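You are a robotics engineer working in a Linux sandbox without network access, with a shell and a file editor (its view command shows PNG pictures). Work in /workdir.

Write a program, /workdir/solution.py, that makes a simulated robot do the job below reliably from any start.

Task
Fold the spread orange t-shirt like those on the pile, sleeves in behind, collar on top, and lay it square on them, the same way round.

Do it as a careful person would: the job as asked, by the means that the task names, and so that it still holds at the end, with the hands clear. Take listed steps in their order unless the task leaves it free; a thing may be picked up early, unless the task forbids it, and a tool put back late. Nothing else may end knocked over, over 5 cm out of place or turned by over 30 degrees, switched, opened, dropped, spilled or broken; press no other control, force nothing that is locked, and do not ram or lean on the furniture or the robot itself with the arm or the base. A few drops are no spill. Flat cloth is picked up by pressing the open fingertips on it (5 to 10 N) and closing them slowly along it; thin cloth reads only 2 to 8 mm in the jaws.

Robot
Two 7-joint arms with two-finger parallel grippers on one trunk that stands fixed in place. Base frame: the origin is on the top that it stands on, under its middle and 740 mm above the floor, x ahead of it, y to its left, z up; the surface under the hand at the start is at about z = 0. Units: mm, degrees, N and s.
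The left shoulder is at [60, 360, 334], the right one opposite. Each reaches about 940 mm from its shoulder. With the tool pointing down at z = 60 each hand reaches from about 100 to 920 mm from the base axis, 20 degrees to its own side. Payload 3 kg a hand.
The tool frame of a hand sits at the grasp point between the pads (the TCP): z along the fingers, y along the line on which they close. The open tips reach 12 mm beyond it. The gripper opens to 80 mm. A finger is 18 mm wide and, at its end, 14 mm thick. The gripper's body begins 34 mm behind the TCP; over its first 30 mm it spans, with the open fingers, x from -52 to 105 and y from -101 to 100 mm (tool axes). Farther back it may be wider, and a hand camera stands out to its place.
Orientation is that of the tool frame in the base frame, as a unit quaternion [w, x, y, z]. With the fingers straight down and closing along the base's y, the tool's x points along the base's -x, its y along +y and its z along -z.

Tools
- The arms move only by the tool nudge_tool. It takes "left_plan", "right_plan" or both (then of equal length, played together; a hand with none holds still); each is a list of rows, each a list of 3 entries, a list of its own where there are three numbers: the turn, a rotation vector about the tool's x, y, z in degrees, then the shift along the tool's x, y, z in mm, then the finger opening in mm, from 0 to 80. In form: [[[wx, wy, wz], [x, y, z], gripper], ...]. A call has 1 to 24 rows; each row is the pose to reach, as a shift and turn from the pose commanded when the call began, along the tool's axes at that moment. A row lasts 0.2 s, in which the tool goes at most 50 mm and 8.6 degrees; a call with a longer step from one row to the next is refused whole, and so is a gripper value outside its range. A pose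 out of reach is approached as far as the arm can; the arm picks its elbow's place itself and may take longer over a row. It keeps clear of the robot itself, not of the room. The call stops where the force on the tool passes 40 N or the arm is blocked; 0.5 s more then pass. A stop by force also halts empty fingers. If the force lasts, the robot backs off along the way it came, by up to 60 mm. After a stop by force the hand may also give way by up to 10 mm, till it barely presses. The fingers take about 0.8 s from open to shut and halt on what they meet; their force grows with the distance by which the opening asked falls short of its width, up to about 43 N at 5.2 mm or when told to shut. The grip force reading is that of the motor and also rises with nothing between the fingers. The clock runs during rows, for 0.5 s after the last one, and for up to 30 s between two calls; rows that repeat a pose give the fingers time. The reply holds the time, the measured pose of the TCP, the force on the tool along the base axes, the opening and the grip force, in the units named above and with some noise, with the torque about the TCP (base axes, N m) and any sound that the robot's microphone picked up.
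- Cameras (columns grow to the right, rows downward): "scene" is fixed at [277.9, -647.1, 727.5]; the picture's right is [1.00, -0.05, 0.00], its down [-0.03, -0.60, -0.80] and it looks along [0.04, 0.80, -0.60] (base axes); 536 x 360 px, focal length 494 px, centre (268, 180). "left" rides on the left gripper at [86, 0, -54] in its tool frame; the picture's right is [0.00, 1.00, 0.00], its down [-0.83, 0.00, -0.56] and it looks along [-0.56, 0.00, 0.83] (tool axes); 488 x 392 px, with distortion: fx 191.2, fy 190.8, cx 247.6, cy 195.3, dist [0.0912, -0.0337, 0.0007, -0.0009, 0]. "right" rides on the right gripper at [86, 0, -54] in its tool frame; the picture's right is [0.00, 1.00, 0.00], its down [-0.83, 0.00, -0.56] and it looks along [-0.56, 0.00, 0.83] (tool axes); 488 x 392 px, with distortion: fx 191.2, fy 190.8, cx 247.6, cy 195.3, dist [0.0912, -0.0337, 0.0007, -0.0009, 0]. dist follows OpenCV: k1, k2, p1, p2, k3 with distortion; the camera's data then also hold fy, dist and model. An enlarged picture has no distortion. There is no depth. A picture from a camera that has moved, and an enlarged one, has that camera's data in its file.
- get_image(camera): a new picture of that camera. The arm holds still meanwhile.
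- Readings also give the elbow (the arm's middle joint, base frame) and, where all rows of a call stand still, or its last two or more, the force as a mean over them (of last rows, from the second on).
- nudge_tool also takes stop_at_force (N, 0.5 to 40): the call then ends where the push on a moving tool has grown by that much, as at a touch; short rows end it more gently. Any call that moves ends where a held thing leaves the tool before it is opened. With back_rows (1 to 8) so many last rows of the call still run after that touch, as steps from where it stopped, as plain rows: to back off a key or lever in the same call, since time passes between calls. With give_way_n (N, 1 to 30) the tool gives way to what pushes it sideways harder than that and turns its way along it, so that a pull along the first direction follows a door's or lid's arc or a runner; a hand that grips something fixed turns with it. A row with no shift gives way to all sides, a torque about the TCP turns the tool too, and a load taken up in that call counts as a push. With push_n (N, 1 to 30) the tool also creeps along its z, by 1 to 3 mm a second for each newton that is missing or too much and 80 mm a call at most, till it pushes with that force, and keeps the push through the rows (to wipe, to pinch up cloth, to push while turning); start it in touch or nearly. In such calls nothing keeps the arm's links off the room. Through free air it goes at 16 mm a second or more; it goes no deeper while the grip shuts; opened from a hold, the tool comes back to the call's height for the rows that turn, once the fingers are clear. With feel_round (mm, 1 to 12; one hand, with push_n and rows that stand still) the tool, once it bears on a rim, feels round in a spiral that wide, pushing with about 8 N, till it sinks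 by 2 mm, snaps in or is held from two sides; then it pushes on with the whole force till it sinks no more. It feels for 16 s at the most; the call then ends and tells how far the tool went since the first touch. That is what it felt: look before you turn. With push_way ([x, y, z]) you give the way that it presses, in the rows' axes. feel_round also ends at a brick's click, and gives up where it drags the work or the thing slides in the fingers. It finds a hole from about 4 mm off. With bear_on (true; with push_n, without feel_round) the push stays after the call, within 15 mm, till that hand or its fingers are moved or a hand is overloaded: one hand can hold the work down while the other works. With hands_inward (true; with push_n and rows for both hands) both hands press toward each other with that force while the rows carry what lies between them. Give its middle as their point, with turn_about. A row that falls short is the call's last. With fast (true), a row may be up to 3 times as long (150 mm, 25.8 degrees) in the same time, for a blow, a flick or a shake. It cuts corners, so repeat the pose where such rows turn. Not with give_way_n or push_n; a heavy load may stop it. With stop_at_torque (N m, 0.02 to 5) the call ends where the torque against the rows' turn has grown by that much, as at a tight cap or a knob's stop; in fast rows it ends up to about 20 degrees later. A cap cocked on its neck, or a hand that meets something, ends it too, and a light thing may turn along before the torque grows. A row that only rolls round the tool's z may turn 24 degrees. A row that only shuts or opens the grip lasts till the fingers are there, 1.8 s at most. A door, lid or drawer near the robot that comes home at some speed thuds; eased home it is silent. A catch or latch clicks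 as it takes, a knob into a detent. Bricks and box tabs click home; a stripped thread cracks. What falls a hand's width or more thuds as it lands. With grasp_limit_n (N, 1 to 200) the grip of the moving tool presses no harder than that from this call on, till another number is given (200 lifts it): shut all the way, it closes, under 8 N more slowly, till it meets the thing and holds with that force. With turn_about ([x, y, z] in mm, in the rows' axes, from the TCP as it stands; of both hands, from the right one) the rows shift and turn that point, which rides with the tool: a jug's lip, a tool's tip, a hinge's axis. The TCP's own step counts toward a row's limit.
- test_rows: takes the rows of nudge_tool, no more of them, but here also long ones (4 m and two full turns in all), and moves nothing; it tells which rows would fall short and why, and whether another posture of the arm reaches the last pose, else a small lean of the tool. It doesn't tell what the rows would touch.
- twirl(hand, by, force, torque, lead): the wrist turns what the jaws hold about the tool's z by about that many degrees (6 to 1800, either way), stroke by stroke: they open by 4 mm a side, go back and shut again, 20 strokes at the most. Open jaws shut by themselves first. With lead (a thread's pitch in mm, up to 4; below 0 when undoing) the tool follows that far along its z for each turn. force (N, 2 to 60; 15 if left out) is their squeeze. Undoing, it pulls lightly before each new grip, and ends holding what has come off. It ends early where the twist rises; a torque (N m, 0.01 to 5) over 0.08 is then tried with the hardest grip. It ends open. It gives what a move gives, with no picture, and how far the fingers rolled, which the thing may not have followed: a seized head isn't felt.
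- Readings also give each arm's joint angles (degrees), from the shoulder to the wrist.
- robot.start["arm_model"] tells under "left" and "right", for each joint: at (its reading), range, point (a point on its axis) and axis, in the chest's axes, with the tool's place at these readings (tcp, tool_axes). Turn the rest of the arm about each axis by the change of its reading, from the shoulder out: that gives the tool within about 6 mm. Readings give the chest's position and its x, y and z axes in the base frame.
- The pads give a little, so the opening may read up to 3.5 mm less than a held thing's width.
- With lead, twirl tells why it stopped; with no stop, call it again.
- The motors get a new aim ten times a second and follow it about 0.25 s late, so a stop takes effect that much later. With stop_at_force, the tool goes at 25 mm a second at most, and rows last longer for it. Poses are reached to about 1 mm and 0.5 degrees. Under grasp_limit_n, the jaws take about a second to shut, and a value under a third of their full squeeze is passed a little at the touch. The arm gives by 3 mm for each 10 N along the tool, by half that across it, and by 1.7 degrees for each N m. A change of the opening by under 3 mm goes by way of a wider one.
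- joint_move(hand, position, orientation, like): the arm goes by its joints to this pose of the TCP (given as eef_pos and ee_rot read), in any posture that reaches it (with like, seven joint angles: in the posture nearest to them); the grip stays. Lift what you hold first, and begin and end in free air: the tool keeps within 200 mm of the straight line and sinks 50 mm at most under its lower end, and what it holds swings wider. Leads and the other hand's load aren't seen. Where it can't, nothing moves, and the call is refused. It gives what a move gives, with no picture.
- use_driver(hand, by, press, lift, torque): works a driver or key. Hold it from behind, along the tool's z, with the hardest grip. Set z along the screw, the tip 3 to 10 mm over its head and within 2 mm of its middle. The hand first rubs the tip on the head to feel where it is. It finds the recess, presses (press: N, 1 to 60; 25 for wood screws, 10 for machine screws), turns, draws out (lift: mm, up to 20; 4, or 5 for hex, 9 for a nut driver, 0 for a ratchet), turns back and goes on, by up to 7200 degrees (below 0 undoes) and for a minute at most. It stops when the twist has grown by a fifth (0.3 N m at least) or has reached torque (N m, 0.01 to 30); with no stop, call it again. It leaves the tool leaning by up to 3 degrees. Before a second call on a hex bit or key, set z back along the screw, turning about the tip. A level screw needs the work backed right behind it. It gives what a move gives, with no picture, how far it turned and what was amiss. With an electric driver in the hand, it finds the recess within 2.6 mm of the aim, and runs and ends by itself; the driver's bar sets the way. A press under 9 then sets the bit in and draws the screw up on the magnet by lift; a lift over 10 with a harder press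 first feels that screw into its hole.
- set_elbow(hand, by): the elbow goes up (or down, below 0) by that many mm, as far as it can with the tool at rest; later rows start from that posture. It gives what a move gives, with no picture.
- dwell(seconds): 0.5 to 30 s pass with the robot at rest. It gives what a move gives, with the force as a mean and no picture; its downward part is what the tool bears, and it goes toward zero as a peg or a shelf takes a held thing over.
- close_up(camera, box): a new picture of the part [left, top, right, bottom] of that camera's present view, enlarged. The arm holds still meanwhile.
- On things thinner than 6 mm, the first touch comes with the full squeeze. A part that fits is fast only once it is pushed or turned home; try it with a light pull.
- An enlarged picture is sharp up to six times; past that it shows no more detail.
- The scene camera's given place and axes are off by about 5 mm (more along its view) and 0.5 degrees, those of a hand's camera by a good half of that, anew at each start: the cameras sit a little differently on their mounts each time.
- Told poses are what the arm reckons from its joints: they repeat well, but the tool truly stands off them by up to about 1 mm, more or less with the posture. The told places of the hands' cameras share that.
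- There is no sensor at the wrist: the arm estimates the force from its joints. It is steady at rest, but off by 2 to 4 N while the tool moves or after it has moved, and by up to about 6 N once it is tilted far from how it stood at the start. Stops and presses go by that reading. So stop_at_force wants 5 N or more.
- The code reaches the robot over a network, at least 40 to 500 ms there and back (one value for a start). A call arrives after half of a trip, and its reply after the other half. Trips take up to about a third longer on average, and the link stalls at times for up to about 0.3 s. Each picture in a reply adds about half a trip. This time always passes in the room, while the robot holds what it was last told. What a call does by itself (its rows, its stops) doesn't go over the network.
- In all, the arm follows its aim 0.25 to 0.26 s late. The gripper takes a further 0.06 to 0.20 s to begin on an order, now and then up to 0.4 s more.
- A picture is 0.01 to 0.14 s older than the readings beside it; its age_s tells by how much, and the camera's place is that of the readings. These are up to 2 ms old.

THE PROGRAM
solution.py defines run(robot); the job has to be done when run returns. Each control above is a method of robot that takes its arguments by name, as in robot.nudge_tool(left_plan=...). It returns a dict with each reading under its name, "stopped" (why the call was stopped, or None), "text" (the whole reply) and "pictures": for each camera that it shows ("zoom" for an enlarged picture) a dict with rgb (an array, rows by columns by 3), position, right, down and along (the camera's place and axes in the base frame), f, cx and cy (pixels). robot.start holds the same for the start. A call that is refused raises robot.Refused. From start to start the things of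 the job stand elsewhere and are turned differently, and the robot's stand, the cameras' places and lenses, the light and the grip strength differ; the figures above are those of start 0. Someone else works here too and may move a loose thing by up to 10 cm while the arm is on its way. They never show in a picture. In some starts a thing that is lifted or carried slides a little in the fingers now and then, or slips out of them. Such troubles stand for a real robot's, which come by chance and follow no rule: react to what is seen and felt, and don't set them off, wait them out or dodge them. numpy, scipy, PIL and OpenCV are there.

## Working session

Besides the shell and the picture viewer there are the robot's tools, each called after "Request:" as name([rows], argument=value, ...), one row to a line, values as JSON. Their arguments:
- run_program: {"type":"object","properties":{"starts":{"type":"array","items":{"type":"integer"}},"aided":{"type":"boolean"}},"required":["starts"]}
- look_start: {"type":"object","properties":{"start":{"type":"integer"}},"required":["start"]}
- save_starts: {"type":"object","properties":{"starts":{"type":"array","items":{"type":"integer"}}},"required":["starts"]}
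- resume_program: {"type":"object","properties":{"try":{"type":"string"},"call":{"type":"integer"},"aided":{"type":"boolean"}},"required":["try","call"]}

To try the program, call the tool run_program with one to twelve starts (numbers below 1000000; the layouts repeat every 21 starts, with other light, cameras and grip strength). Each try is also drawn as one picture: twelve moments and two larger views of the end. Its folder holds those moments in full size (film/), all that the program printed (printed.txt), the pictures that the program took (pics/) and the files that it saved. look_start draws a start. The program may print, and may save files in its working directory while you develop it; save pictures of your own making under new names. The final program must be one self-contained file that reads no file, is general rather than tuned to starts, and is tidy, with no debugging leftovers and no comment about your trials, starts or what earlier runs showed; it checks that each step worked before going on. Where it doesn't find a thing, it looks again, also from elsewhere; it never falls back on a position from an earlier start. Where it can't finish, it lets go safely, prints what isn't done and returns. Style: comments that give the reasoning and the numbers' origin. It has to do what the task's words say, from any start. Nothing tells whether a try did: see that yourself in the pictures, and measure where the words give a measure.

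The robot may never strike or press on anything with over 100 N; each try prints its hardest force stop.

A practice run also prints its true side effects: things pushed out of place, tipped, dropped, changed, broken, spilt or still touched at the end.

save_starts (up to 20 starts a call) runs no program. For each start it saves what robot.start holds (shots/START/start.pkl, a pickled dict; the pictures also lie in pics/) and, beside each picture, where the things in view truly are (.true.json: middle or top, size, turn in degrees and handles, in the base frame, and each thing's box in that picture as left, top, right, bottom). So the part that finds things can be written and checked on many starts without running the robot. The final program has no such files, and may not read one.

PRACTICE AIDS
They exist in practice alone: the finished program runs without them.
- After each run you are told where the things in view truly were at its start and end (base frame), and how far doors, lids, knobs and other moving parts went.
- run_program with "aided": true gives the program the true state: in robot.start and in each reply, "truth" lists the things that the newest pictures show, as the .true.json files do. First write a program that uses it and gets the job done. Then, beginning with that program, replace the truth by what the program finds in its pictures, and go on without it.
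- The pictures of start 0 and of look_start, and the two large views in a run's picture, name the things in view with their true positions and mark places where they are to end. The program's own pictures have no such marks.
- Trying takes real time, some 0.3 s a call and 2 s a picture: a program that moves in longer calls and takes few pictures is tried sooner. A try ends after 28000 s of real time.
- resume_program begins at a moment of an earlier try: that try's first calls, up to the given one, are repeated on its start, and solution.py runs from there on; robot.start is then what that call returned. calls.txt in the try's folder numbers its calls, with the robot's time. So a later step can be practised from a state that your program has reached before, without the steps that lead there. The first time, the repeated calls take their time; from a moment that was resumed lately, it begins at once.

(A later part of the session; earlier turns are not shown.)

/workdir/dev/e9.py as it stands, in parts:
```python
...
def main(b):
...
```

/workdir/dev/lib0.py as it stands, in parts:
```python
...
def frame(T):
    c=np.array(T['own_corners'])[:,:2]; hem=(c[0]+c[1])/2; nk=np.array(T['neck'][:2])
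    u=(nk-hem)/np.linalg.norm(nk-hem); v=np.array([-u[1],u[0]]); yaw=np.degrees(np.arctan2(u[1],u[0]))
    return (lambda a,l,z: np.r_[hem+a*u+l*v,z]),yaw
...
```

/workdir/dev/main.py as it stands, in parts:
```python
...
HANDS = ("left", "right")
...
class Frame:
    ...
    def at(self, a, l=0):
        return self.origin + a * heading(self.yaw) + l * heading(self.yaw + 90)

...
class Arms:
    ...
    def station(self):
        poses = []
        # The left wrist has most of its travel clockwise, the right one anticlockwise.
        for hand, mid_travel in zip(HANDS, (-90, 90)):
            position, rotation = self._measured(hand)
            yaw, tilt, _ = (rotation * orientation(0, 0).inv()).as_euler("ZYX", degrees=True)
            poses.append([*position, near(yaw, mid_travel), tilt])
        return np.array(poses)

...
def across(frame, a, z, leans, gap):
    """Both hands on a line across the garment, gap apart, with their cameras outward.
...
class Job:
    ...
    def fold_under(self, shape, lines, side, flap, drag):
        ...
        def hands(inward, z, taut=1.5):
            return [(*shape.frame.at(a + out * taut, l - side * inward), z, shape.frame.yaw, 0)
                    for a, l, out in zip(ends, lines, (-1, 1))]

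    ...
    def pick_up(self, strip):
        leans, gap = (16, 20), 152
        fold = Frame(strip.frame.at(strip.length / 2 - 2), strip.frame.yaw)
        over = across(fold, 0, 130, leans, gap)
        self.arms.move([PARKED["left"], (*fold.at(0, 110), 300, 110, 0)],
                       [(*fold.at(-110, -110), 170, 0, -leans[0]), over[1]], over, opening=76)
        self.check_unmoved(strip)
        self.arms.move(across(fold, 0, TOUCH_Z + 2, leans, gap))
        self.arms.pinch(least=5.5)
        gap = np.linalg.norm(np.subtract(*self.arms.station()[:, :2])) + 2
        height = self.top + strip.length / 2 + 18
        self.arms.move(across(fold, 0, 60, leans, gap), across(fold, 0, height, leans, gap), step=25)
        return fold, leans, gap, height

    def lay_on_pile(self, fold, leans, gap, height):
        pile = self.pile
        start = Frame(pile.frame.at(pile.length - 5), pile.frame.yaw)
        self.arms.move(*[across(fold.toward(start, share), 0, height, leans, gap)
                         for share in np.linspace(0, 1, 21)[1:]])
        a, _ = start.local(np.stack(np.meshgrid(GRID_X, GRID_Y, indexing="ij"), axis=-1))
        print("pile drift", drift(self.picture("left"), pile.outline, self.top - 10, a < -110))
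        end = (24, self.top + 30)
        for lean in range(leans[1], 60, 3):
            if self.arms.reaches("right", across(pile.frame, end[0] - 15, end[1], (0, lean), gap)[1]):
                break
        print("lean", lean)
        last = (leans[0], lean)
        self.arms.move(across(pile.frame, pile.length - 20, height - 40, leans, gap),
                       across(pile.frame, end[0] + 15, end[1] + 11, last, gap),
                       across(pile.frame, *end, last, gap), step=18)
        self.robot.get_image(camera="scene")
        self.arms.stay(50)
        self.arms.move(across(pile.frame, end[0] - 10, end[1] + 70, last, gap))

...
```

```bash
cd /workdir; grep -v truth runs/015_start106/printed.txt | cut -c1-200 | head -48; grep -v '^\[' runs/015_start118/printed.txt | head -5
```

```text
[1] rows=13  t=3.4 real=3  | [440, 505, 342] F-1.2 w79.9 g0.1 J[-11, -21, -15, 138, 12, 70, 60] | [405, -30, 532] F1.1 w79.9 g0.1 J[19, -4, 18, 92, 12, 106, 39]
[3] rows=1  t=4.5 real=5  | [440, 505, 342] F-0.8 w79.9 g0.1 J[-11, -21, -15, 138, 12, 70, 60] | [405, -30, 532] F1.8 w79.9 g0.1 J[19, -4, 18, 92, 13, 106, 39]
[5] rows=24  t=10.2 real=12  | [441, 375, 342] F0.7 w79.9 g0.2 J[19, -29, -12, 146, -26, 68, -70] | [274, -30, 531] F1.5 w79.9 g0.0 J[50, -35, 11, 126, -9, 80, -120]
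left camera off by [-2.5  0. ]
right camera off by [0.1 1.3]
pile: 240 x 210 mm, 36 high, middle [438.5 447.5], yaw -179.3
shirt: 495 long, hem [ 51.9 -48.6], yaw -9.2
[8] rows=13  t=14.2 real=18  | [473, 193, 226] F1.9 w29.6 g0.1 J[24, -5, -1, 139, -5, 53, -23] | [368, -140, 320] F1.1 w30.3 g0.1 J[25, -26, 13, 146, -1, 66, -49]
[9] rows=13  t=17.5 real=21  | [504, 12, 110] F1.1 w29.6 g0.0 J[36, 23, 2, 124, -1, 33, 30] | [462, -250, 110] F-0.2 w30.3 g0.0 J[6, 5, 9, 153, -2, 22, 26]
[10] rows=2  t=18.5 real=22  | [506, 12, 30] F0.8 w29.6 g0.1 J[36, 34, 2, 122, -1, 25, 30] | [463, -251, 31] F1.1 w30.3 g0.0 J[9, 20, 4, 150, -11, 10, 32]
[11] rows=12  t=21.6 real=25  | [570, 98, 30] F0.1 w29.6 g0.1 J[28, 34, -1, 120, 1, 25, 26] | [569, -167, 31] F-0.6 w30.3 g0.0 J[12, 32, 8, 126, -10, 23, 28]
[12] rows=2  t=22.8 real=26  | [570, 99, 90] F0.2 w29.6 g0.0 J[28, 26, -1, 122, 1, 31, 26] | [569, -167, 91] F1.3 w30.3 g0.1 J[10, 23, 10, 128, -8, 29, 26]
[13] rows=11  t=25.6 real=29  | [458, 278, 281] F0.3 w79.9 g0.1 J[21, -21, -10, 149, -4, 52, 16] | [445, -28, 500] F0.7 w79.6 g0.1 J[16, 1, 20, 91, 10, 102, 37]
shirt: 495 long, hem [132. -35.], yaw 0.0
[14] rows=14  t=29.2 real=32  | [147, -131, 108] F0.4 w35.7 g0.0 J[53, 17, 25, 137, -15, 29, 91] | [591, -138, 110] F1.0 w36.4 g0.1 J[11, 25, 12, 121, -8, 35, 28]
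[15] rows=2  t=30.4 real=34  | [148, -132, 30] F0.5 w35.7 g0.1 J[61, 28, 16, 134, -23, 19, 97] | [594, -138, 30] F-0.2 w36.4 g0.2 J[12, 35, 10, 119, -13, 26, 32]
[16] rows=9  t=32.8 real=37  | [145, 26, 186] F0.1 w35.7 g0.1 J[54, -22, 25, 165, 16, 36, 65] | [595, 19, 186] F1.3 w36.4 g0.0 J[22, 29, 15, 102, -9, 51, 41]
[17] rows=14  t=36.3 real=39  | [145, -150, 30] F-0.3 w35.7 g0.2 J[59, 30, 18, 131, -25, 22, 98] | [596, -156, 30] F-0.1 w36.4 g0.0 J[11, 35, 9, 120, -12, 26, 29]
[18] rows=1  t=37.3 real=41  | [145, -150, 30] F0.1 w29.6 g0.0 J[59, 30, 18, 131, -25, 22, 99] | [596, -156, 30] F-0.2 w30.3 g0.1 J[11, 35, 9, 120, -12, 26, 29]
[19] rows=2  t=38.4 real=42  | [146, -150, 85] F0.2 w29.6 g0.1 J[55, 22, 24, 133, -19, 28, 94] | [596, -156, 85] F0.1 w30.3 g0.0 J[10, 27, 11, 122, -10, 31, 28]
[20] rows=13  t=41.8 real=45  | [460, 280, 280] F0.4 w79.6 g0.1 J[15, -21, -4, 149, -2, 52, 13] | [447, -10, 503] F0.1 w79.9 g0.1 J[16, 4, 23, 88, 10, 103, 40]
A Frame(origin=array([ 132., -170.]), yaw=np.float64(3.5856501342687734e-15)) [0. 0. 0. 0. 0. 0. 0. 0. 0. 0. 0. 0. 0. 0. 0. 0. 0. 0. 0. 0. 0. 0. 0. 0.
 0.] [284. 284. 284. 284. 284. 284. 284. 284. 284. 284. 284. 284. 284. 284.
 284. 331. 340. 349. 359. 368. 376. 349. 323. 297. 271.] (np.float64(324.0), np.float64(105.00000000000001))
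[21] rows=12  t=45.0 real=49  | [146, 30, 109] F1.3 w36.4 g0.1 J[41, -6, 37, 166, 10, 19, 68] | [591, 40, 110] F0.3 w35.7 g0.0 J[21, 38, 17, 100, -15, 44, 46]
[22] rows=2  t=46.2 real=50  | [147, 27, 31] F0.8 w36.4 g0.1 J[60, 16, 8, 162, -31, 3, 98] | [594, 39, 30] F0.0 w35.7 g0.1 J[24, 47, 14, 97, -17, 38, 47]
[23] rows=10  t=48.9 real=53  | [145, -128, 185] F-0.5 w36.4 g0.0 J[49, 5, 31, 138, -4, 38, 83] | [594, -116, 185] F-0.1 w35.7 g0.2 J[7, 18, 18, 119, -8, 44, 30]
[24] rows=14  t=52.5 real=56  | [144, 31, 29] F0.8 w36.4 g0.0 J[61, 16, 6, 162, -32, 3, 99] | [595, 42, 30] F1.3 w35.7 g0.0 J[24, 47, 15, 97, -18, 38, 48]
[25] rows=1  t=53.5 real=57  | [144, 31, 29] F0.8 w30.6 g0.2 J[61, 16, 6, 162, -32, 3, 99] | [595, 42, 30] F0.9 w29.9 g0.0 J[24, 47, 15, 97, -18, 38, 48]
[26] rows=2  t=54.7 real=58  | [144, 31, 84] F-0.6 w30.6 g0.0 J[41, 1, 34, 166, -2, 12, 77] | [595, 43, 85] F0.1 w29.9 g0.1 J[22, 41, 16, 98, -16, 43, 47]
[27] rows=11  t=57.7 real=61  | [460, 280, 281] F-0.3 w79.9 g0.2 J[14, -20, -3, 148, -1, 52, 12] | [446, -33, 501] F-0.7 w79.9 g0.0 J[12, 0, 24, 92, 11, 103, 37]
B Frame(origin=array([132., -50.]), yaw=np.float64(5.4425184022377675e-15)) 495.0 [208. 208. 208. 208. 208. 208. 208. 208. 208. 208. 208. 208. 208. 208.
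 208. 208. 208. 208. 208. 208. 208. 208. 208. 208. 208.] (np.float64(324.0), np.float64(1.0000000000000198))
[28] rows=13  t=61.1 real=64  | [331, 61, 189] F0.6 w79.9 g0.0 J[28, -11, 20, 154, 6, 36, 44] | [560, -29, 300] F2.9 w79.9 g0.0 J[10, 12, 25, 110, -6, 60, -53]
[29] rows=12  t=64.1 real=68  | [202, -51, 111] F0.5 w79.9 g0.1 J[38, 8, 31, 150, -10, 23, 78] | [556, -50, 109] F0.9 w79.9 g0.0 J[-1, 30, 33, 118, -26, 38, -131]
[30] rows=2  t=65.2 real=69  | [202, -50, 30] F1.2 w79.9 g0.0 J[48, 23, 17, 146, -30, 14, 93] | [558, -50, 31] F2.6 w79.9 g0.0 J[4, 40, 26, 116, -33, 31, -126]
[31] rows=20  t=69.8 real=74  | [420, 167, 28] F0.7 w79.9 g0.1 J[-9, 24, 27, 149, -47, 15, -28] | [420, -188, 31] F0.2 w79.9 g0.0 J[15, 19, 7, 154, -16, 8, -52]
[32] rows=2  t=70.8 real=75  | [419, 168, 98] F0.2 w79.9 g0.0 J[-27, 10, 50, 154, -21, 20, -47] | [420, -188, 101] F0.5 w79.9 g0.1 J[7, 5, 18, 156, -4, 20, -62]
[33] rows=13  t=74.1 real=78  | [460, 278, 281] F-0.9 w79.9 g0.0 J[-39, -31, 49, 147, 27, 57, -9] | [484, -9, 502] F-0.6 w79.9 g0.0 J[13, 11, 26, 79, 6, 105, 40]
T Frame(origin=array([420., 238.]), yaw=np.float64(-90.0)) 495.0 [208. 208. 208. 208. 208. 208. 208. 208. 208. 208. 208. 208. 208. 208.
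 208. 208. 208. 208. 208. 208. 208. 208. 208. 208. 208.] (np.float64(324.0), np.float64(1.0))
[34] rows=14  t=77.5 real=81  | [460, 280, 280] F-0.5 w76.2 g0.1 J[-39, -31, 49, 147, 27, 57, -10] | [528, -6, 313] F1.2 w76.2 g0.1 J[8, 9, 30, 111, -6, 61, -62]
[35] rows=14  t=81.1 real=85  | [342, -9, 132] F-0.6 w76.2 g0.0 J[-40, -39, 105, 146, 57, 27, 19] | [496, -8, 130] F0.7 w76.2 g0.0 J[2, 32, 36, 111, -8, 59, -138]
[36] rows=3  t=82.3 real=86  | [344, -7, 30] F0.9 w76.2 g0.0 J[-61, -45, 131, 139, 75, 17, 7] | [496, -7, 30] F0.2 w76.2 g0.1 J[6, 44, 31, 110, -14, 49, -137]
[37] rows=12  t=85.4 real=88  | [342, -7, 302] F-0.5 w76.2 g0.0 J[-16, -46, 69, 142, 39, 53, 26] | [496, -7, 302] F-0.4 w76.2 g0.0 J[-2, 17, 41, 104, 1, 78, -141]
[38] rows=20  t=90.0 real=94  | [323, 523, 302] F-0.9 w76.2 g0.1 J[-31, -36, -8, 156, 9, 70, -130] | [324, 368, 301] F0.6 w76.2 g0.1 J[49, 36, 26, 81, -10, 48, -17]
pile drift [ 2. -2.]
lean 35
left camera off by [5.4 0.7]
right camera off by [0.9 4.9]
pile: 235 x 207 mm, 32 high, middle [439.  448.4], yaw -179.3
shirt: 496 long, hem [ 69.2 -45.6], yaw 10.1
shirt: 495 long, hem [132. -35.], yaw 0.0
```

```bash
cd /workdir; python3 - <<'EOF'
s=open('dev/main.py').read()
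s=s.replace("zip(HANDS, (-90, 90))","zip(HANDS, (-45, 90))")
s=s.replace('''            return [(*shape.frame.at(a + out * taut, l - side * inward), z, shape.frame.yaw, 0)
                    for a, l, out in zip(ends, lines, (-1, 1))]''','''            # The near hand is tilted a little, or its wrist would be at its limit.
            return [(*shape.frame.at(a + out * taut, l - side * inward), z, shape.frame.yaw, tilt)
                    for a, l, out, tilt in zip(ends, lines, (-1, 1), (5, 0))]''')
s=s.replace("leans, gap = (16, 20), 152","leans, gap = (13, 23), 152")
s=s.replace("end[0] - 15, end[1], (0, lean)","end[0] - 8, end[1], (0, lean)")
s=s.replace("across(pile.frame, end[0] - 10, end[1] + 70, last, gap)","across(pile.frame, end[0] - 6, end[1] + 70, last, gap)")
open('dev/main.py','w').write(s)
EOF
cat dev/main.py dev/hook.py > solution.py
```

```text
(no output)
```

Request:
run_program(starts=[106,118,122,128,131,135], aided=true)

```text
start 106: the program ran to its end; ended at 133 s after 72 calls; force stops 0; side effects: none; picture: runs/016_start106/film.png
truly, at the start (base frame, mm): spread orange t-shirt middle [309.0, -90.0, 2.0], its own corners (two of the hem, then the upper outer ends) [[81.0, 130.0, 2.0], [24.0, -230.0, 3.0], [391.0, -381.0, 3.0], [477.0, 161.0, 3.0]], the middle of its top edge [530.0, -125.0, 2.0], 100% lying open; folded orange t-shirt middle [437.0, 446.0, 31.0], turned 91.0 degrees; folded orange t-shirt middle [440.0, 442.0, 10.0], turned 89.0 degrees
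truly, at the end (base frame, mm): spread orange t-shirt middle [453.0, 447.0, 55.0], its own corners (two of the hem, then the upper outer ends) [[354.0, 386.0, 51.0], [350.0, 499.0, 49.0], [389.0, 446.0, 50.0], [405.0, 446.0, 60.0]], the middle of its top edge [337.0, 442.0, 43.0], 29% lying open; folded orange t-shirt middle [439.0, 446.0, 31.0], turned 92.0 degrees
]
[55] rows=3 P t=106.9 real=774  | [344, -12, 18] F5.3 w75.5 g0.1 J[-61, -48, 130, 137, 77, 22, 6] | [494, -9, 19] F6.8 w76.2 g0.0 J[15, 43, 22, 108, -3, 51, -145]
[56] rows=1 P t=109.7 real=855  | [345, -11, 18] F7.3 w6.8 g32.8 J[-61, -48, 131, 137, 77, 22, 6] | [493, -9, 19] F7.5 w7.5 g33.7 J[15, 43, 22, 108, -3, 51, -145]
[57] rows=12  t=112.8 real=953  | [345, -13, 299] F-0.5 w6.8 g33.3 J[-19, -45, 70, 140, 40, 56, 25] | [494, -11, 298] F-1.3 w7.5 g33.2 J[8, 17, 30, 102, 6, 82, -144]
[58] rows=20  t=118.2 real=1078  | [322, 521, 302] F0.8 w6.5 g33.3 J[-11, -42, -25, 158, -5, 68, -116] | [327, 372, 302] F-0.3 w7.1 g32.4 J[54, 34, 19, 83, -2, 42, -21]
[59]   truth left [324.0, 445.0, 201.0] 320.0 [[329.0, 392.0, 80.0], [333.0, 496.0, 80.0], [346.0, 444.0, 132.0], [331.0, 451.0, 148.0]] [299.0, 436.0, 83.0]
pile drift [ 2. -4.]
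lean 35
[65] rows=20  t=123.8 real=1208  | [533, 523, 67] F3.4 w6.5 g32.7 J[2, 24, -21, 131, 37, 36, -140] | [536, 373, 68] F3.4 w7.1 g32.2 J[44, 79, 24, 42, 2, 34, -48]
[66]   truth scene [454.0, 447.0, 56.0] 89.0 [[358.0, 385.0, 53.0], [352.0, 499.0, 49.0], [389.0, 447.0, 50.0], [408.0, 444.0, 65.0]] [340.0, 441.0, 43.0]
[67] rows=1  t=126.0 real=1265  | [534, 523, 66] F-0.4 w49.6 g0.0 J[2, 25, -21, 131, 37, 36, -140] | [536, 374, 66] F3.5 w49.6 g0.0 J[45, 80, 24, 42, 2, 34, -48]
[68] rows=2  t=127.3 real=1286  | [539, 525, 136] F-1.1 w49.6 g0.1 J[4, 15, -25, 132, 28, 42, -132] | [541, 374, 136] F0.2 w50.0 g0.1 J[43, 71, 24, 49, 2, 36, -46]
[69] rows=15  t=131.8 real=1289  | [503, 449, 342] F0.0 w79.6 g0.0 J[12, -7, -22, 122, -5, 82, -7] | [479, -260, 280] F0.8 w79.9 g0.1 J[30, -17, -16, 144, -6, 52, 18]
[70]   truth left [453.0, 447.0, 55.0] 78.0 [[354.0, 386.0, 51.0], [350.0, 499.0, 49.0], [389.0, 446.0, 50.0], [405.0, 446.0, 60.0]] [337.0, 442.0, 43.0]
final a -14.315508394437002 236.78091042148287 l -126.80255455478512 125.88220682692844 yaw -178.34290228303456 [215. 215. 212. 208. 213. 218. 220. 221. 223. 224. 226. 229. 230. 233.
 234. 236. 237. 240. 241. 244. 246. 249. 249. 250. 250.] logo (np.float64(73.0415987351927), np.float64(5.117252921885294)) pile's (np.float64(69.59785479881825), np.float64(8.026170580560066))
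[71]   truth left [453.0, 447.0, 55.0] 78.0 [[354.0, 386.0, 51.0], [350.0, 499.0, 49.0], [389.0, 446.0, 50.0], [405.0, 446.0, 60.0]] [337.0, 442.0, 43.0]
[72]   truth scene [453.0, 447.0, 55.0] 78.0 [[354.0, 386.0, 51.0], [350.0, 499.0, 49.0], [389.0, 446.0, 50.0], [405.0, 446.0, 60.0]] [337.0, 442.0, 43.0]

start 118: the program ran to its end; ended at 125 s after 68 calls; force stops 0; side effects: none; picture: runs/016_start118/film.png
truly, at the start (base frame, mm): spread orange t-shirt middle [327.0, 1.0, 2.0], its own corners (two of the hem, then the upper outer ends) [[39.0, 135.0, 2.0], [103.0, -224.0, 3.0], [499.0, -248.0, 3.0], [404.0, 293.0, 3.0]], the middle of its top edge [548.0, 39.0, 2.0], 100% lying open; folded orange t-shirt middle [437.0, 446.0, 31.0], turned 91.0 degrees; folded orange t-shirt middle [440.0, 442.0, 10.0], turned 89.0 degrees
truly, at the end (base frame, mm): spread orange t-shirt middle [453.0, 450.0, 54.0], its own corners (two of the hem, then the upper outer ends) [[358.0, 393.0, 46.0], [349.0, 494.0, 47.0], [392.0, 439.0, 47.0], [386.0, 449.0, 51.0]], the middle of its top edge [336.0, 451.0, 43.0], 30% lying open; folded orange t-shirt middle [436.0, 446.0, 31.0], turned 91.0 degrees; folded orange t-shirt middle [439.0, 442.0, 10.0], turned 89.0 degrees
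, -147]
[51] rows=3 P t=97.9 real=704  | [345, -10, 19] F4.7 w75.5 g0.1 J[-58, -51, 128, 137, 80, 25, 5] | [494, -8, 18] F7.8 w75.8 g0.0 J[18, 42, 18, 108, 0, 51, -147]
[52] rows=1 P t=103.5 real=843  | [346, -10, 19] F7.7 w8.1 g9.6 J[-58, -51, 128, 137, 80, 25, 5] | [493, -8, 19] F8.0 w7.4 g30.5 J[18, 42, 19, 108, 0, 51, -147]
[53] rows=12  t=106.6 real=916  | [344, -9, 297] F1.2 w8.1 g9.8 J[-20, -48, 70, 140, 43, 57, 23] | [494, -9, 295] F-1.4 w7.0 g29.4 J[12, 16, 25, 102, 6, 81, -145]
[54] rows=20  t=111.3 real=1048  | [327, 521, 298] F-1.2 w8.1 g8.5 J[-14, -39, -22, 157, -3, 67, -118] | [328, 373, 298] F-1.2 w6.7 g27.8 J[56, 34, 16, 82, 0, 43, -23]
[55]   truth left [329.0, 446.0, 195.0] 317.0 [[344.0, 393.0, 75.0], [328.0, 484.0, 74.0], [347.0, 438.0, 133.0], [335.0, 452.0, 127.0]] [316.0, 453.0, 80.0]
pile drift [ 0. -6.]
lean 35
[61] rows=20  t=116.8 real=1167  | [532, 523, 64] F6.1 w8.5 g10.3 J[-1, 24, -19, 131, 36, 35, -140] | [534, 376, 67] F3.9 w7.0 g28.4 J[46, 80, 22, 42, 5, 34, -49]
[62]   truth scene [456.0, 450.0, 54.0] 87.0 [[360.0, 393.0, 46.0], [353.0, 495.0, 49.0], [394.0, 439.0, 47.0], [389.0, 449.0, 51.0]] [339.0, 453.0, 43.0]
[63] rows=1  t=119.2 real=1223  | [532, 524, 66] F0.1 w50.0 g0.1 J[-1, 24, -19, 131, 36, 35, -140] | [535, 376, 69] F-1.5 w49.6 g0.1 J[46, 79, 22, 42, 4, 34, -49]
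[64] rows=2  t=120.4 real=1250  | [536, 524, 128] F0.5 w50.3 g0.0 J[1, 16, -22, 132, 28, 41, -133] | [538, 374, 126] F-1.2 w49.6 g0.1 J[44, 71, 22, 48, 4, 36, -47]
[65] rows=15  t=124.3 real=1255  | [505, 449, 342] F0.2 w79.9 g0.2 J[10, -6, -20, 121, -5, 82, -7] | [481, -261, 278] F-0.1 w79.5 g0.1 J[32, -17, -19, 144, -6, 52, 18]
[66]   truth left [453.0, 450.0, 54.0] 77.0 [[358.0, 393.0, 46.0], [349.0, 494.0, 47.0], [392.0, 439.0, 47.0], [386.0, 449.0, 51.0]] [336.0, 451.0, 43.0]
final a -13.926038676105 234.59853825650103 l -123.87823105547622 126.53023487172601 yaw -175.41287223066124 [205. 204. 207. 209. 209. 213. 216. 221. 226. 229. 231. 234. 235. 238.
 239. 242. 244. 245. 246. 246. 247. 247. 245. 243. 240.] logo (np.float64(71.62869113184392), np.float64(-6.656592675826881)) pile's (np.float64(67.22423924385016), np.float64(7.627190686314819))
[67]   truth left [453.0, 450.0, 54.0] 77.0 [[358.0, 393.0, 46.0], [349.0, 494.0, 47.0], [392.0, 439.0, 47.0], [386.0, 449.0, 51.0]] [336.0, 451.0, 43.0]
[68]   truth scene [453.0, 450.0, 54.0] 77.0 [[358.0, 393.0, 46.0], [349.0, 494.0, 47.0], [392.0, 439.0, 47.0], [386.0, 449.0, 51.0]] [336.0, 451.0, 43.0]

start 122: the program ran to its end; ended at 129 s after 68 calls; force stops 0; side effects: none; picture: runs/016_start122/film.png
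truly, at the start (base frame, mm): spread orange t-shirt middle [340.0, -64.0, 2.0], its own corners (two of the hem, then the upper outer ends) [[94.0, 137.0, 2.0], [68.0, -227.0, 3.0], [447.0, -346.0, 3.0], [486.0, 201.0, 3.0]], the middle of its top edge [563.0, -80.0, 2.0], 100% lying open; folded orange t-shirt middle [437.0, 446.0, 31.0], turned 91.0 degrees; folded orange t-shirt middle [440.0, 442.0, 10.0], turned 89.0 degrees
truly, at the end (base frame, mm): spread orange t-shirt middle [457.0, 448.0, 57.0], its own corners (two of the hem, then the upper outer ends) [[362.0, 383.0, 46.0], [370.0, 496.0, 50.0], [408.0, 445.0, 46.0], [398.0, 459.0, 52.0]], the middle of its top edge [338.0, 449.0, 43.0], 29% lying open; folded orange t-shirt middle [441.0, 446.0, 31.0], turned 91.0 degrees; folded orange t-shirt middle [443.0, 443.0, 10.0], turned 88.0 degrees
rows=3 P t=104.0 real=751  | [346, -10, 18] F3.9 w76.0 g0.0 J[-60, -50, 129, 137, 78, 24, 5] | [495, -9, 19] F6.4 w75.8 g0.0 J[16, 43, 21, 108, -2, 51, -146]
[53] rows=1 P t=106.8 real=818  | [346, -11, 18] F8.4 w7.0 g34.9 J[-60, -50, 129, 136, 79, 24, 4] | [494, -8, 19] F7.6 w8.2 g32.4 J[16, 43, 21, 108, -2, 51, -145]
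[54] rows=12  t=109.8 real=908  | [345, -11, 294] F-0.8 w6.8 g34.6 J[-20, -46, 71, 140, 42, 56, 24] | [496, -11, 293] F-2.5 w8.2 g32.4 J[9, 17, 28, 102, 6, 81, -145]
[55] rows=20  t=115.1 real=1048  | [324, 522, 296] F-0.1 w6.8 g34.0 J[-18, -39, -19, 158, -1, 66, -121] | [327, 372, 296] F-2.3 w7.8 g30.6 J[55, 34, 18, 84, -2, 42, -22]
[56]   truth left [326.0, 446.0, 197.0] 314.0 [[347.0, 391.0, 74.0], [340.0, 488.0, 74.0], [342.0, 435.0, 137.0], [323.0, 458.0, 140.0]] [299.0, 450.0, 80.0]
pile drift [ 2. -6.]
lean 32
[61] rows=20  t=120.4 real=1166  | [532, 523, 65] F8.3 w7.2 g35.5 J[-5, 24, -15, 131, 34, 35, -138] | [535, 372, 67] F5.2 w8.0 g31.5 J[46, 80, 21, 40, 2, 37, -46]
[62]   truth scene [459.0, 447.0, 57.0] 85.0 [[362.0, 383.0, 47.0], [373.0, 496.0, 56.0], [408.0, 445.0, 47.0], [400.0, 459.0, 56.0]] [340.0, 450.0, 43.0]
[63] rows=1  t=123.6 real=1240  | [533, 524, 66] F-0.4 w50.0 g0.1 J[-5, 24, -15, 131, 34, 35, -138] | [535, 372, 68] F0.8 w49.6 g0.0 J[46, 79, 21, 40, 2, 38, -46]
[64] rows=2  t=124.8 real=1265  | [538, 523, 128] F-0.2 w50.2 g0.1 J[-3, 15, -18, 132, 26, 41, -131] | [539, 374, 126] F0.5 w49.6 g0.1 J[45, 72, 21, 45, 2, 39, -44]
[65] rows=15  t=128.7 real=1271  | [505, 447, 342] F-0.6 w80.0 g0.0 J[6, -6, -16, 121, -5, 83, -8] | [479, -260, 281] F-0.3 w79.6 g0.1 J[29, -17, -16, 144, -6, 52, 18]
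[66]   truth left [457.0, 448.0, 57.0] 81.0 [[362.0, 383.0, 46.0], [370.0, 496.0, 50.0], [408.0, 445.0, 46.0], [398.0, 459.0, 52.0]] [338.0, 449.0, 43.0]
final a -14.835962330004683 235.8142540554532 l -126.33525943046698 123.26399126057721 yaw -178.27950686330536 [209. 209. 211. 214. 216. 217. 219. 221. 223. 225. 228. 231. 233. 237.
 240. 242. 243. 243. 243. 242. 242. 242. 242. 240. 240.] logo (np.float64(72.11348971163775), np.float64(-2.5675565151144646)) pile's (np.float64(68.05512656769757), np.float64(8.100698251432636))
[67]   truth left [457.0, 448.0, 57.0] 81.0 [[362.0, 383.0, 46.0], [370.0, 496.0, 50.0], [408.0, 445.0, 46.0], [398.0, 459.0, 52.0]] [338.0, 449.0, 43.0]
[68]   truth scene [457.0, 448.0, 57.0] 81.0 [[362.0, 383.0, 46.0], [370.0, 496.0, 50.0], [408.0, 445.0, 46.0], [398.0, 459.0, 52.0]] [338.0, 449.0, 43.0]

start 128: the program ran to its end; ended at 137 s after 68 calls; force stops 0; side effects: none; picture: runs/016_start128/film.png
truly, at the start (base frame, mm): spread orange t-shirt middle [322.0, -18.0, 2.0], its own corners (two of the hem, then the upper outer ends) [[46.0, 138.0, 2.0], [81.0, -225.0, 3.0], [475.0, -279.0, 3.0], [421.0, 267.0, 3.0]], the middle of its top edge [545.0, 4.0, 2.0], 100% lying open; folded orange t-shirt middle [437.0, 446.0, 31.0], turned 91.0 degrees; folded orange t-shirt middle [440.0, 442.0, 10.0], turned 89.0 degrees
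truly, at the end (base frame, mm): spread orange t-shirt middle [457.0, 449.0, 54.0], its own corners (two of the hem, then the upper outer ends) [[359.0, 370.0, 49.0], [353.0, 507.0, 46.0], [394.0, 452.0, 48.0], [408.0, 445.0, 56.0]], the middle of its top edge [340.0, 450.0, 43.0], 30% lying open; folded orange t-shirt middle [442.0, 446.0, 31.0], turned 91.0 degrees; folded orange t-shirt middle [444.0, 442.0, 10.0], turned 89.0 degrees
146]
[52] rows=3 P t=110.9 real=746  | [344, -11, 18] F4.4 w76.0 g0.1 J[-58, -50, 128, 137, 81, 25, 4] | [493, -9, 19] F5.1 w76.0 g0.1 J[16, 42, 20, 108, -1, 51, -146]
[53] rows=1 P t=113.8 real=820  | [345, -10, 18] F7.7 w7.5 g24.3 J[-58, -51, 128, 137, 80, 25, 5] | [493, -9, 19] F7.1 w8.8 g25.9 J[16, 42, 20, 108, -1, 50, -145]
[54] rows=12  t=116.9 real=900  | [344, -9, 292] F0.4 w7.5 g23.8 J[-20, -47, 71, 140, 43, 56, 23] | [494, -10, 290] F0.5 w8.5 g26.1 J[10, 17, 27, 103, 6, 81, -145]
[55] rows=20  t=121.7 real=1038  | [323, 522, 292] F-0.4 w7.0 g22.8 J[-27, -37, -10, 158, 5, 66, -126] | [321, 372, 296] F-1.9 w8.2 g26.8 J[55, 34, 18, 85, -1, 41, -22]
[56]   truth left [322.0, 444.0, 196.0] 314.0 [[338.0, 372.0, 73.0], [334.0, 500.0, 72.0], [339.0, 446.0, 129.0], [323.0, 438.0, 141.0]] [299.0, 440.0, 80.0]
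pile drift [ 6. -8.]
lean 32
[61] rows=20  t=127.9 real=1174  | [535, 524, 63] F8.7 w7.2 g23.1 J[-15, 24, -6, 132, 28, 32, -134] | [536, 371, 65] F8.4 w8.2 g25.9 J[46, 80, 20, 40, 3, 37, -46]
[62]   truth scene [459.0, 449.0, 53.0] 85.0 [[361.0, 369.0, 49.0], [354.0, 508.0, 47.0], [395.0, 452.0, 49.0], [409.0, 445.0, 58.0]] [341.0, 449.0, 43.0]
[63] rows=1  t=130.6 real=1236  | [536, 524, 65] F1.0 w50.0 g0.0 J[-15, 23, -6, 132, 28, 33, -134] | [536, 371, 67] F2.0 w49.5 g0.1 J[46, 80, 20, 40, 2, 37, -45]
[64] rows=2  t=131.9 real=1263  | [540, 523, 125] F0.7 w50.2 g0.0 J[-13, 16, -8, 132, 22, 40, -128] | [540, 373, 122] F-1.6 w49.8 g0.1 J[45, 73, 20, 44, 2, 40, -44]
[65] rows=15  t=136.0 real=1268  | [502, 449, 342] F0.7 w80.0 g0.1 J[-4, -6, -6, 122, -3, 82, -9] | [482, -260, 279] F0.3 w79.8 g0.1 J[30, -16, -17, 144, -6, 52, 18]
[66]   truth left [457.0, 449.0, 54.0] 84.0 [[359.0, 370.0, 49.0], [353.0, 507.0, 46.0], [394.0, 452.0, 48.0], [408.0, 445.0, 56.0]] [340.0, 450.0, 43.0]
final a -17.715841421497316 236.83516084261674 l -128.50730763234003 127.44504139966 yaw -178.76584892238066 [217. 218. 218. 221. 226. 229. 231. 234. 237. 239. 240. 241. 244. 246.
 248. 250. 252. 253. 254. 254. 254. 254. 254. 253. 250.] logo (np.float64(74.37951579978981), np.float64(2.162843198455929)) pile's (np.float64(70.05144851057041), np.float64(7.863574687320373))
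[67]   truth left [457.0, 449.0, 54.0] 84.0 [[359.0, 370.0, 49.0], [353.0, 507.0, 46.0], [394.0, 452.0, 48.0], [408.0, 445.0, 56.0]] [340.0, 450.0, 43.0]
[68]   truth scene [457.0, 449.0, 54.0] 84.0 [[359.0, 370.0, 49.0], [353.0, 507.0, 46.0], [394.0, 452.0, 48.0], [408.0, 445.0, 56.0]] [340.0, 450.0, 43.0]

start 131: the program ran to its end; ended at 140 s after 68 calls; force stops 0; side effects: none; picture: runs/016_start131/film.png
truly, at the start (base frame, mm): spread orange t-shirt middle [366.0, -11.0, 2.0], its own corners (two of the hem, then the upper outer ends) [[80.0, 128.0, 2.0], [139.0, -232.0, 3.0], [535.0, -261.0, 3.0], [447.0, 281.0, 3.0]], the middle of its top edge [587.0, 25.0, 2.0], 100% lying open
truly, at the end (base frame, mm): spread orange t-shirt middle [453.0, 445.0, 55.0], its own corners (two of the hem, then the upper outer ends) [[346.0, 400.0, 49.0], [356.0, 510.0, 47.0], [411.0, 442.0, 46.0], [399.0, 451.0, 60.0]], the middle of its top edge [330.0, 435.0, 43.0], 28% lying open; folded orange t-shirt middle [437.0, 446.0, 31.0], turned 91.0 degrees; folded orange t-shirt middle [440.0, 442.0, 10.0], turned 89.0 degrees
7]
[52] rows=3 P t=113.2 real=852  | [345, -10, 18] F4.9 w75.8 g0.0 J[-65, -45, 134, 138, 74, 18, 6] | [494, -10, 19] F5.9 w75.9 g0.0 J[18, 42, 18, 108, 1, 50, -147]
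[53] rows=1 P t=116.0 real=921  | [346, -9, 18] F6.7 w7.2 g25.3 J[-65, -45, 134, 137, 74, 19, 7] | [493, -9, 19] F7.2 w8.0 g31.5 J[18, 42, 18, 108, 1, 51, -147]
[54] rows=12  t=119.2 real=1014  | [343, -8, 302] F-1.3 w7.0 g24.9 J[-17, -43, 68, 141, 38, 54, 26] | [493, -10, 301] F-2.9 w8.0 g31.7 J[12, 16, 25, 102, 7, 82, -145]
[55] rows=20  t=124.2 real=1086  | [322, 520, 306] F0.6 w6.7 g23.7 J[-9, -43, -27, 158, -7, 68, -115] | [324, 372, 303] F-1.2 w7.8 g30.8 J[58, 33, 14, 83, 1, 43, -23]
[56]   truth left [321.0, 445.0, 204.0] 323.0 [[328.0, 398.0, 77.0], [329.0, 508.0, 83.0], [343.0, 440.0, 139.0], [319.0, 464.0, 155.0]] [293.0, 439.0, 87.0]
pile drift [ 2. -2.]
lean 32
[61] rows=20  t=130.6 real=1240  | [530, 520, 69] F4.1 w6.9 g24.7 J[6, 25, -25, 132, 40, 38, -142] | [533, 373, 71] F3.1 w7.9 g31.0 J[46, 78, 20, 41, 4, 37, -46]
[62]   truth scene [453.0, 446.0, 56.0] 93.0 [[348.0, 399.0, 50.0], [357.0, 510.0, 48.0], [412.0, 442.0, 47.0], [401.0, 451.0, 61.0]] [332.0, 435.0, 43.0]
[63] rows=1  t=132.9 real=1291  | [530, 520, 68] F1.4 w49.7 g0.1 J[6, 25, -25, 132, 40, 37, -142] | [533, 373, 71] F1.2 w50.3 g0.1 J[47, 79, 20, 41, 4, 37, -47]
[64] rows=2  t=134.2 real=1301  | [536, 522, 139] F0.0 w49.7 g0.1 J[9, 15, -30, 132, 29, 43, -133] | [538, 374, 139] F-1.6 w50.3 g0.0 J[45, 70, 20, 46, 3, 40, -45]
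[65] rows=15  t=138.9 real=1305  | [502, 449, 343] F-0.1 w79.7 g0.0 J[16, -7, -26, 122, -6, 83, -7] | [480, -260, 280] F-1.9 w80.0 g0.1 J[32, -17, -18, 144, -7, 52, 19]
[66]   truth left [453.0, 445.0, 55.0] 82.0 [[346.0, 400.0, 49.0], [356.0, 510.0, 47.0], [411.0, 442.0, 46.0], [399.0, 451.0, 60.0]] [330.0, 435.0, 43.0]
final a -14.748955717738562 244.98264084646036 l -117.86069335072719 123.37221238742764 yaw -178.64831449157649 [207. 206. 205. 207. 209. 210. 213. 215. 216. 220. 222. 223. 226. 228.
 229. 229. 232. 234. 237. 239. 241. 241. 240. 240. 238.] logo (np.float64(77.3583078412561), np.float64(2.9749466478960085)) pile's (np.float64(70.96189957682341), np.float64(8.368443846238552))
[67]   truth left [453.0, 445.0, 55.0] 82.0 [[346.0, 400.0, 49.0], [356.0, 510.0, 47.0], [411.0, 442.0, 46.0], [399.0, 451.0, 60.0]] [330.0, 435.0, 43.0]
[68]   truth scene [453.0, 445.0, 55.0] 82.0 [[346.0, 400.0, 49.0], [356.0, 510.0, 47.0], [411.0, 442.0, 46.0], [399.0, 451.0, 60.0]] [330.0, 435.0, 43.0]

start 135: the program ran to its end; ended at 148 s after 71 calls; force stops 0; side effects: none; picture: runs/016_start135/film.png
truly, at the start (base frame, mm): spread orange t-shirt middle [302.0, -63.0, 2.0], its own corners (two of the hem, then the upper outer ends) [[60.0, 143.0, 2.0], [27.0, -220.0, 3.0], [403.0, -348.0, 3.0], [454.0, 199.0, 3.0]], the middle of its top edge [525.0, -84.0, 2.0], 100% lying open; folded orange t-shirt middle [437.0, 446.0, 31.0], turned 91.0 degrees; folded orange t-shirt middle [440.0, 442.0, 10.0], turned 89.0 degrees
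truly, at the end (base frame, mm): spread orange t-shirt middle [454.0, 452.0, 56.0], its own corners (two of the hem, then the upper outer ends) [[364.0, 379.0, 46.0], [360.0, 498.0, 47.0], [397.0, 439.0, 46.0], [391.0, 444.0, 51.0]], the middle of its top edge [334.0, 455.0, 43.0], 29% lying open; folded orange t-shirt middle [437.0, 446.0, 31.0], turned 91.0 degrees; folded orange t-shirt middle [440.0, 442.0, 10.0], turned 89.0 degrees
0]
[55] rows=3 P t=120.5 real=984  | [345, -7, 19] F4.9 w75.6 g0.1 J[-62, -47, 131, 138, 77, 21, 6] | [496, -7, 20] F4.9 w75.6 g0.1 J[10, 45, 28, 107, -9, 52, -140]
[56] rows=1 P t=123.3 real=1044  | [346, -8, 18] F8.0 w6.8 g28.5 J[-62, -47, 131, 137, 76, 21, 6] | [495, -6, 19] F7.1 w7.3 g29.2 J[9, 45, 28, 107, -9, 51, -140]
[57] rows=12  t=126.4 real=1095  | [343, -6, 306] F-1.9 w6.8 g28.6 J[-17, -45, 68, 141, 39, 56, 25] | [495, -6, 306] F-1.7 w7.3 g28.3 J[1, 18, 38, 101, 3, 83, -142]
[58] rows=20  t=131.9 real=1220  | [326, 522, 308] F1.3 w6.5 g28.9 J[-11, -41, -25, 156, -5, 69, -116] | [329, 370, 309] F-0.3 w7.0 g27.1 J[50, 34, 23, 83, -6, 43, -20]
[59]   truth left [328.0, 448.0, 208.0] 327.0 [[341.0, 380.0, 87.0], [337.0, 492.0, 87.0], [339.0, 432.0, 136.0], [322.0, 449.0, 150.0]] [313.0, 451.0, 92.0]
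pile drift [-2.  0.]
lean 32
[64] rows=20  t=138.2 real=1329  | [532, 524, 72] F4.1 w6.5 g28.4 J[3, 24, -23, 132, 38, 36, -141] | [531, 373, 70] F2.0 w7.0 g28.0 J[44, 79, 26, 42, -4, 37, -44]
[65]   truth scene [457.0, 452.0, 56.0] 90.0 [[366.0, 381.0, 55.0], [361.0, 498.0, 47.0], [397.0, 439.0, 46.0], [394.0, 444.0, 54.0]] [336.0, 454.0, 43.0]
[66] rows=1  t=141.0 real=1359  | [532, 524, 72] F2.7 w50.2 g0.0 J[3, 24, -23, 132, 38, 36, -141] | [530, 374, 68] F1.5 w49.4 g0.2 J[44, 80, 26, 42, -4, 37, -43]
[67] rows=2  t=142.2 real=1369  | [537, 524, 140] F0.1 w50.2 g0.0 J[6, 15, -28, 132, 28, 43, -132] | [538, 373, 140] F0.0 w49.4 g0.1 J[42, 71, 26, 47, -5, 40, -42]
[68] rows=15  t=146.8 real=1373  | [503, 449, 342] F1.0 w79.9 g0.0 J[14, -6, -23, 122, -5, 82, -7] | [481, -260, 280] F0.9 w79.9 g0.1 J[22, -16, -8, 144, -3, 52, 16]
[69]   truth left [454.0, 452.0, 56.0] 88.0 [[364.0, 379.0, 46.0], [360.0, 498.0, 47.0], [397.0, 439.0, 46.0], [391.0, 444.0, 51.0]] [334.0, 455.0, 43.0]
final a -14.953481878378197 236.68858877796995 l -133.45822189164386 126.39967226573827 yaw -178.56546252984887 [206. 208. 209. 208. 208. 213. 216. 217. 220. 224. 228. 233. 236. 240.
 243. 246. 249. 252. 255. 256. 256. 256. 252. 244. 236.] logo (np.float64(76.01223316725103), np.float64(-10.51991750821372)) pile's (np.float64(66.49824699955917), np.float64(7.682488641402749))
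[70]   truth left [454.0, 452.0, 56.0] 88.0 [[364.0, 379.0, 46.0], [360.0, 498.0, 47.0], [397.0, 439.0, 46.0], [391.0, 444.0, 51.0]] [334.0, 455.0, 43.0]
[71]   truth scene [454.0, 452.0, 56.0] 88.0 [[364.0, 379.0, 46.0], [360.0, 498.0, 47.0], [397.0, 439.0, 46.0], [391.0, 444.0, 51.0]] [334.0, 455.0, 43.0]
```

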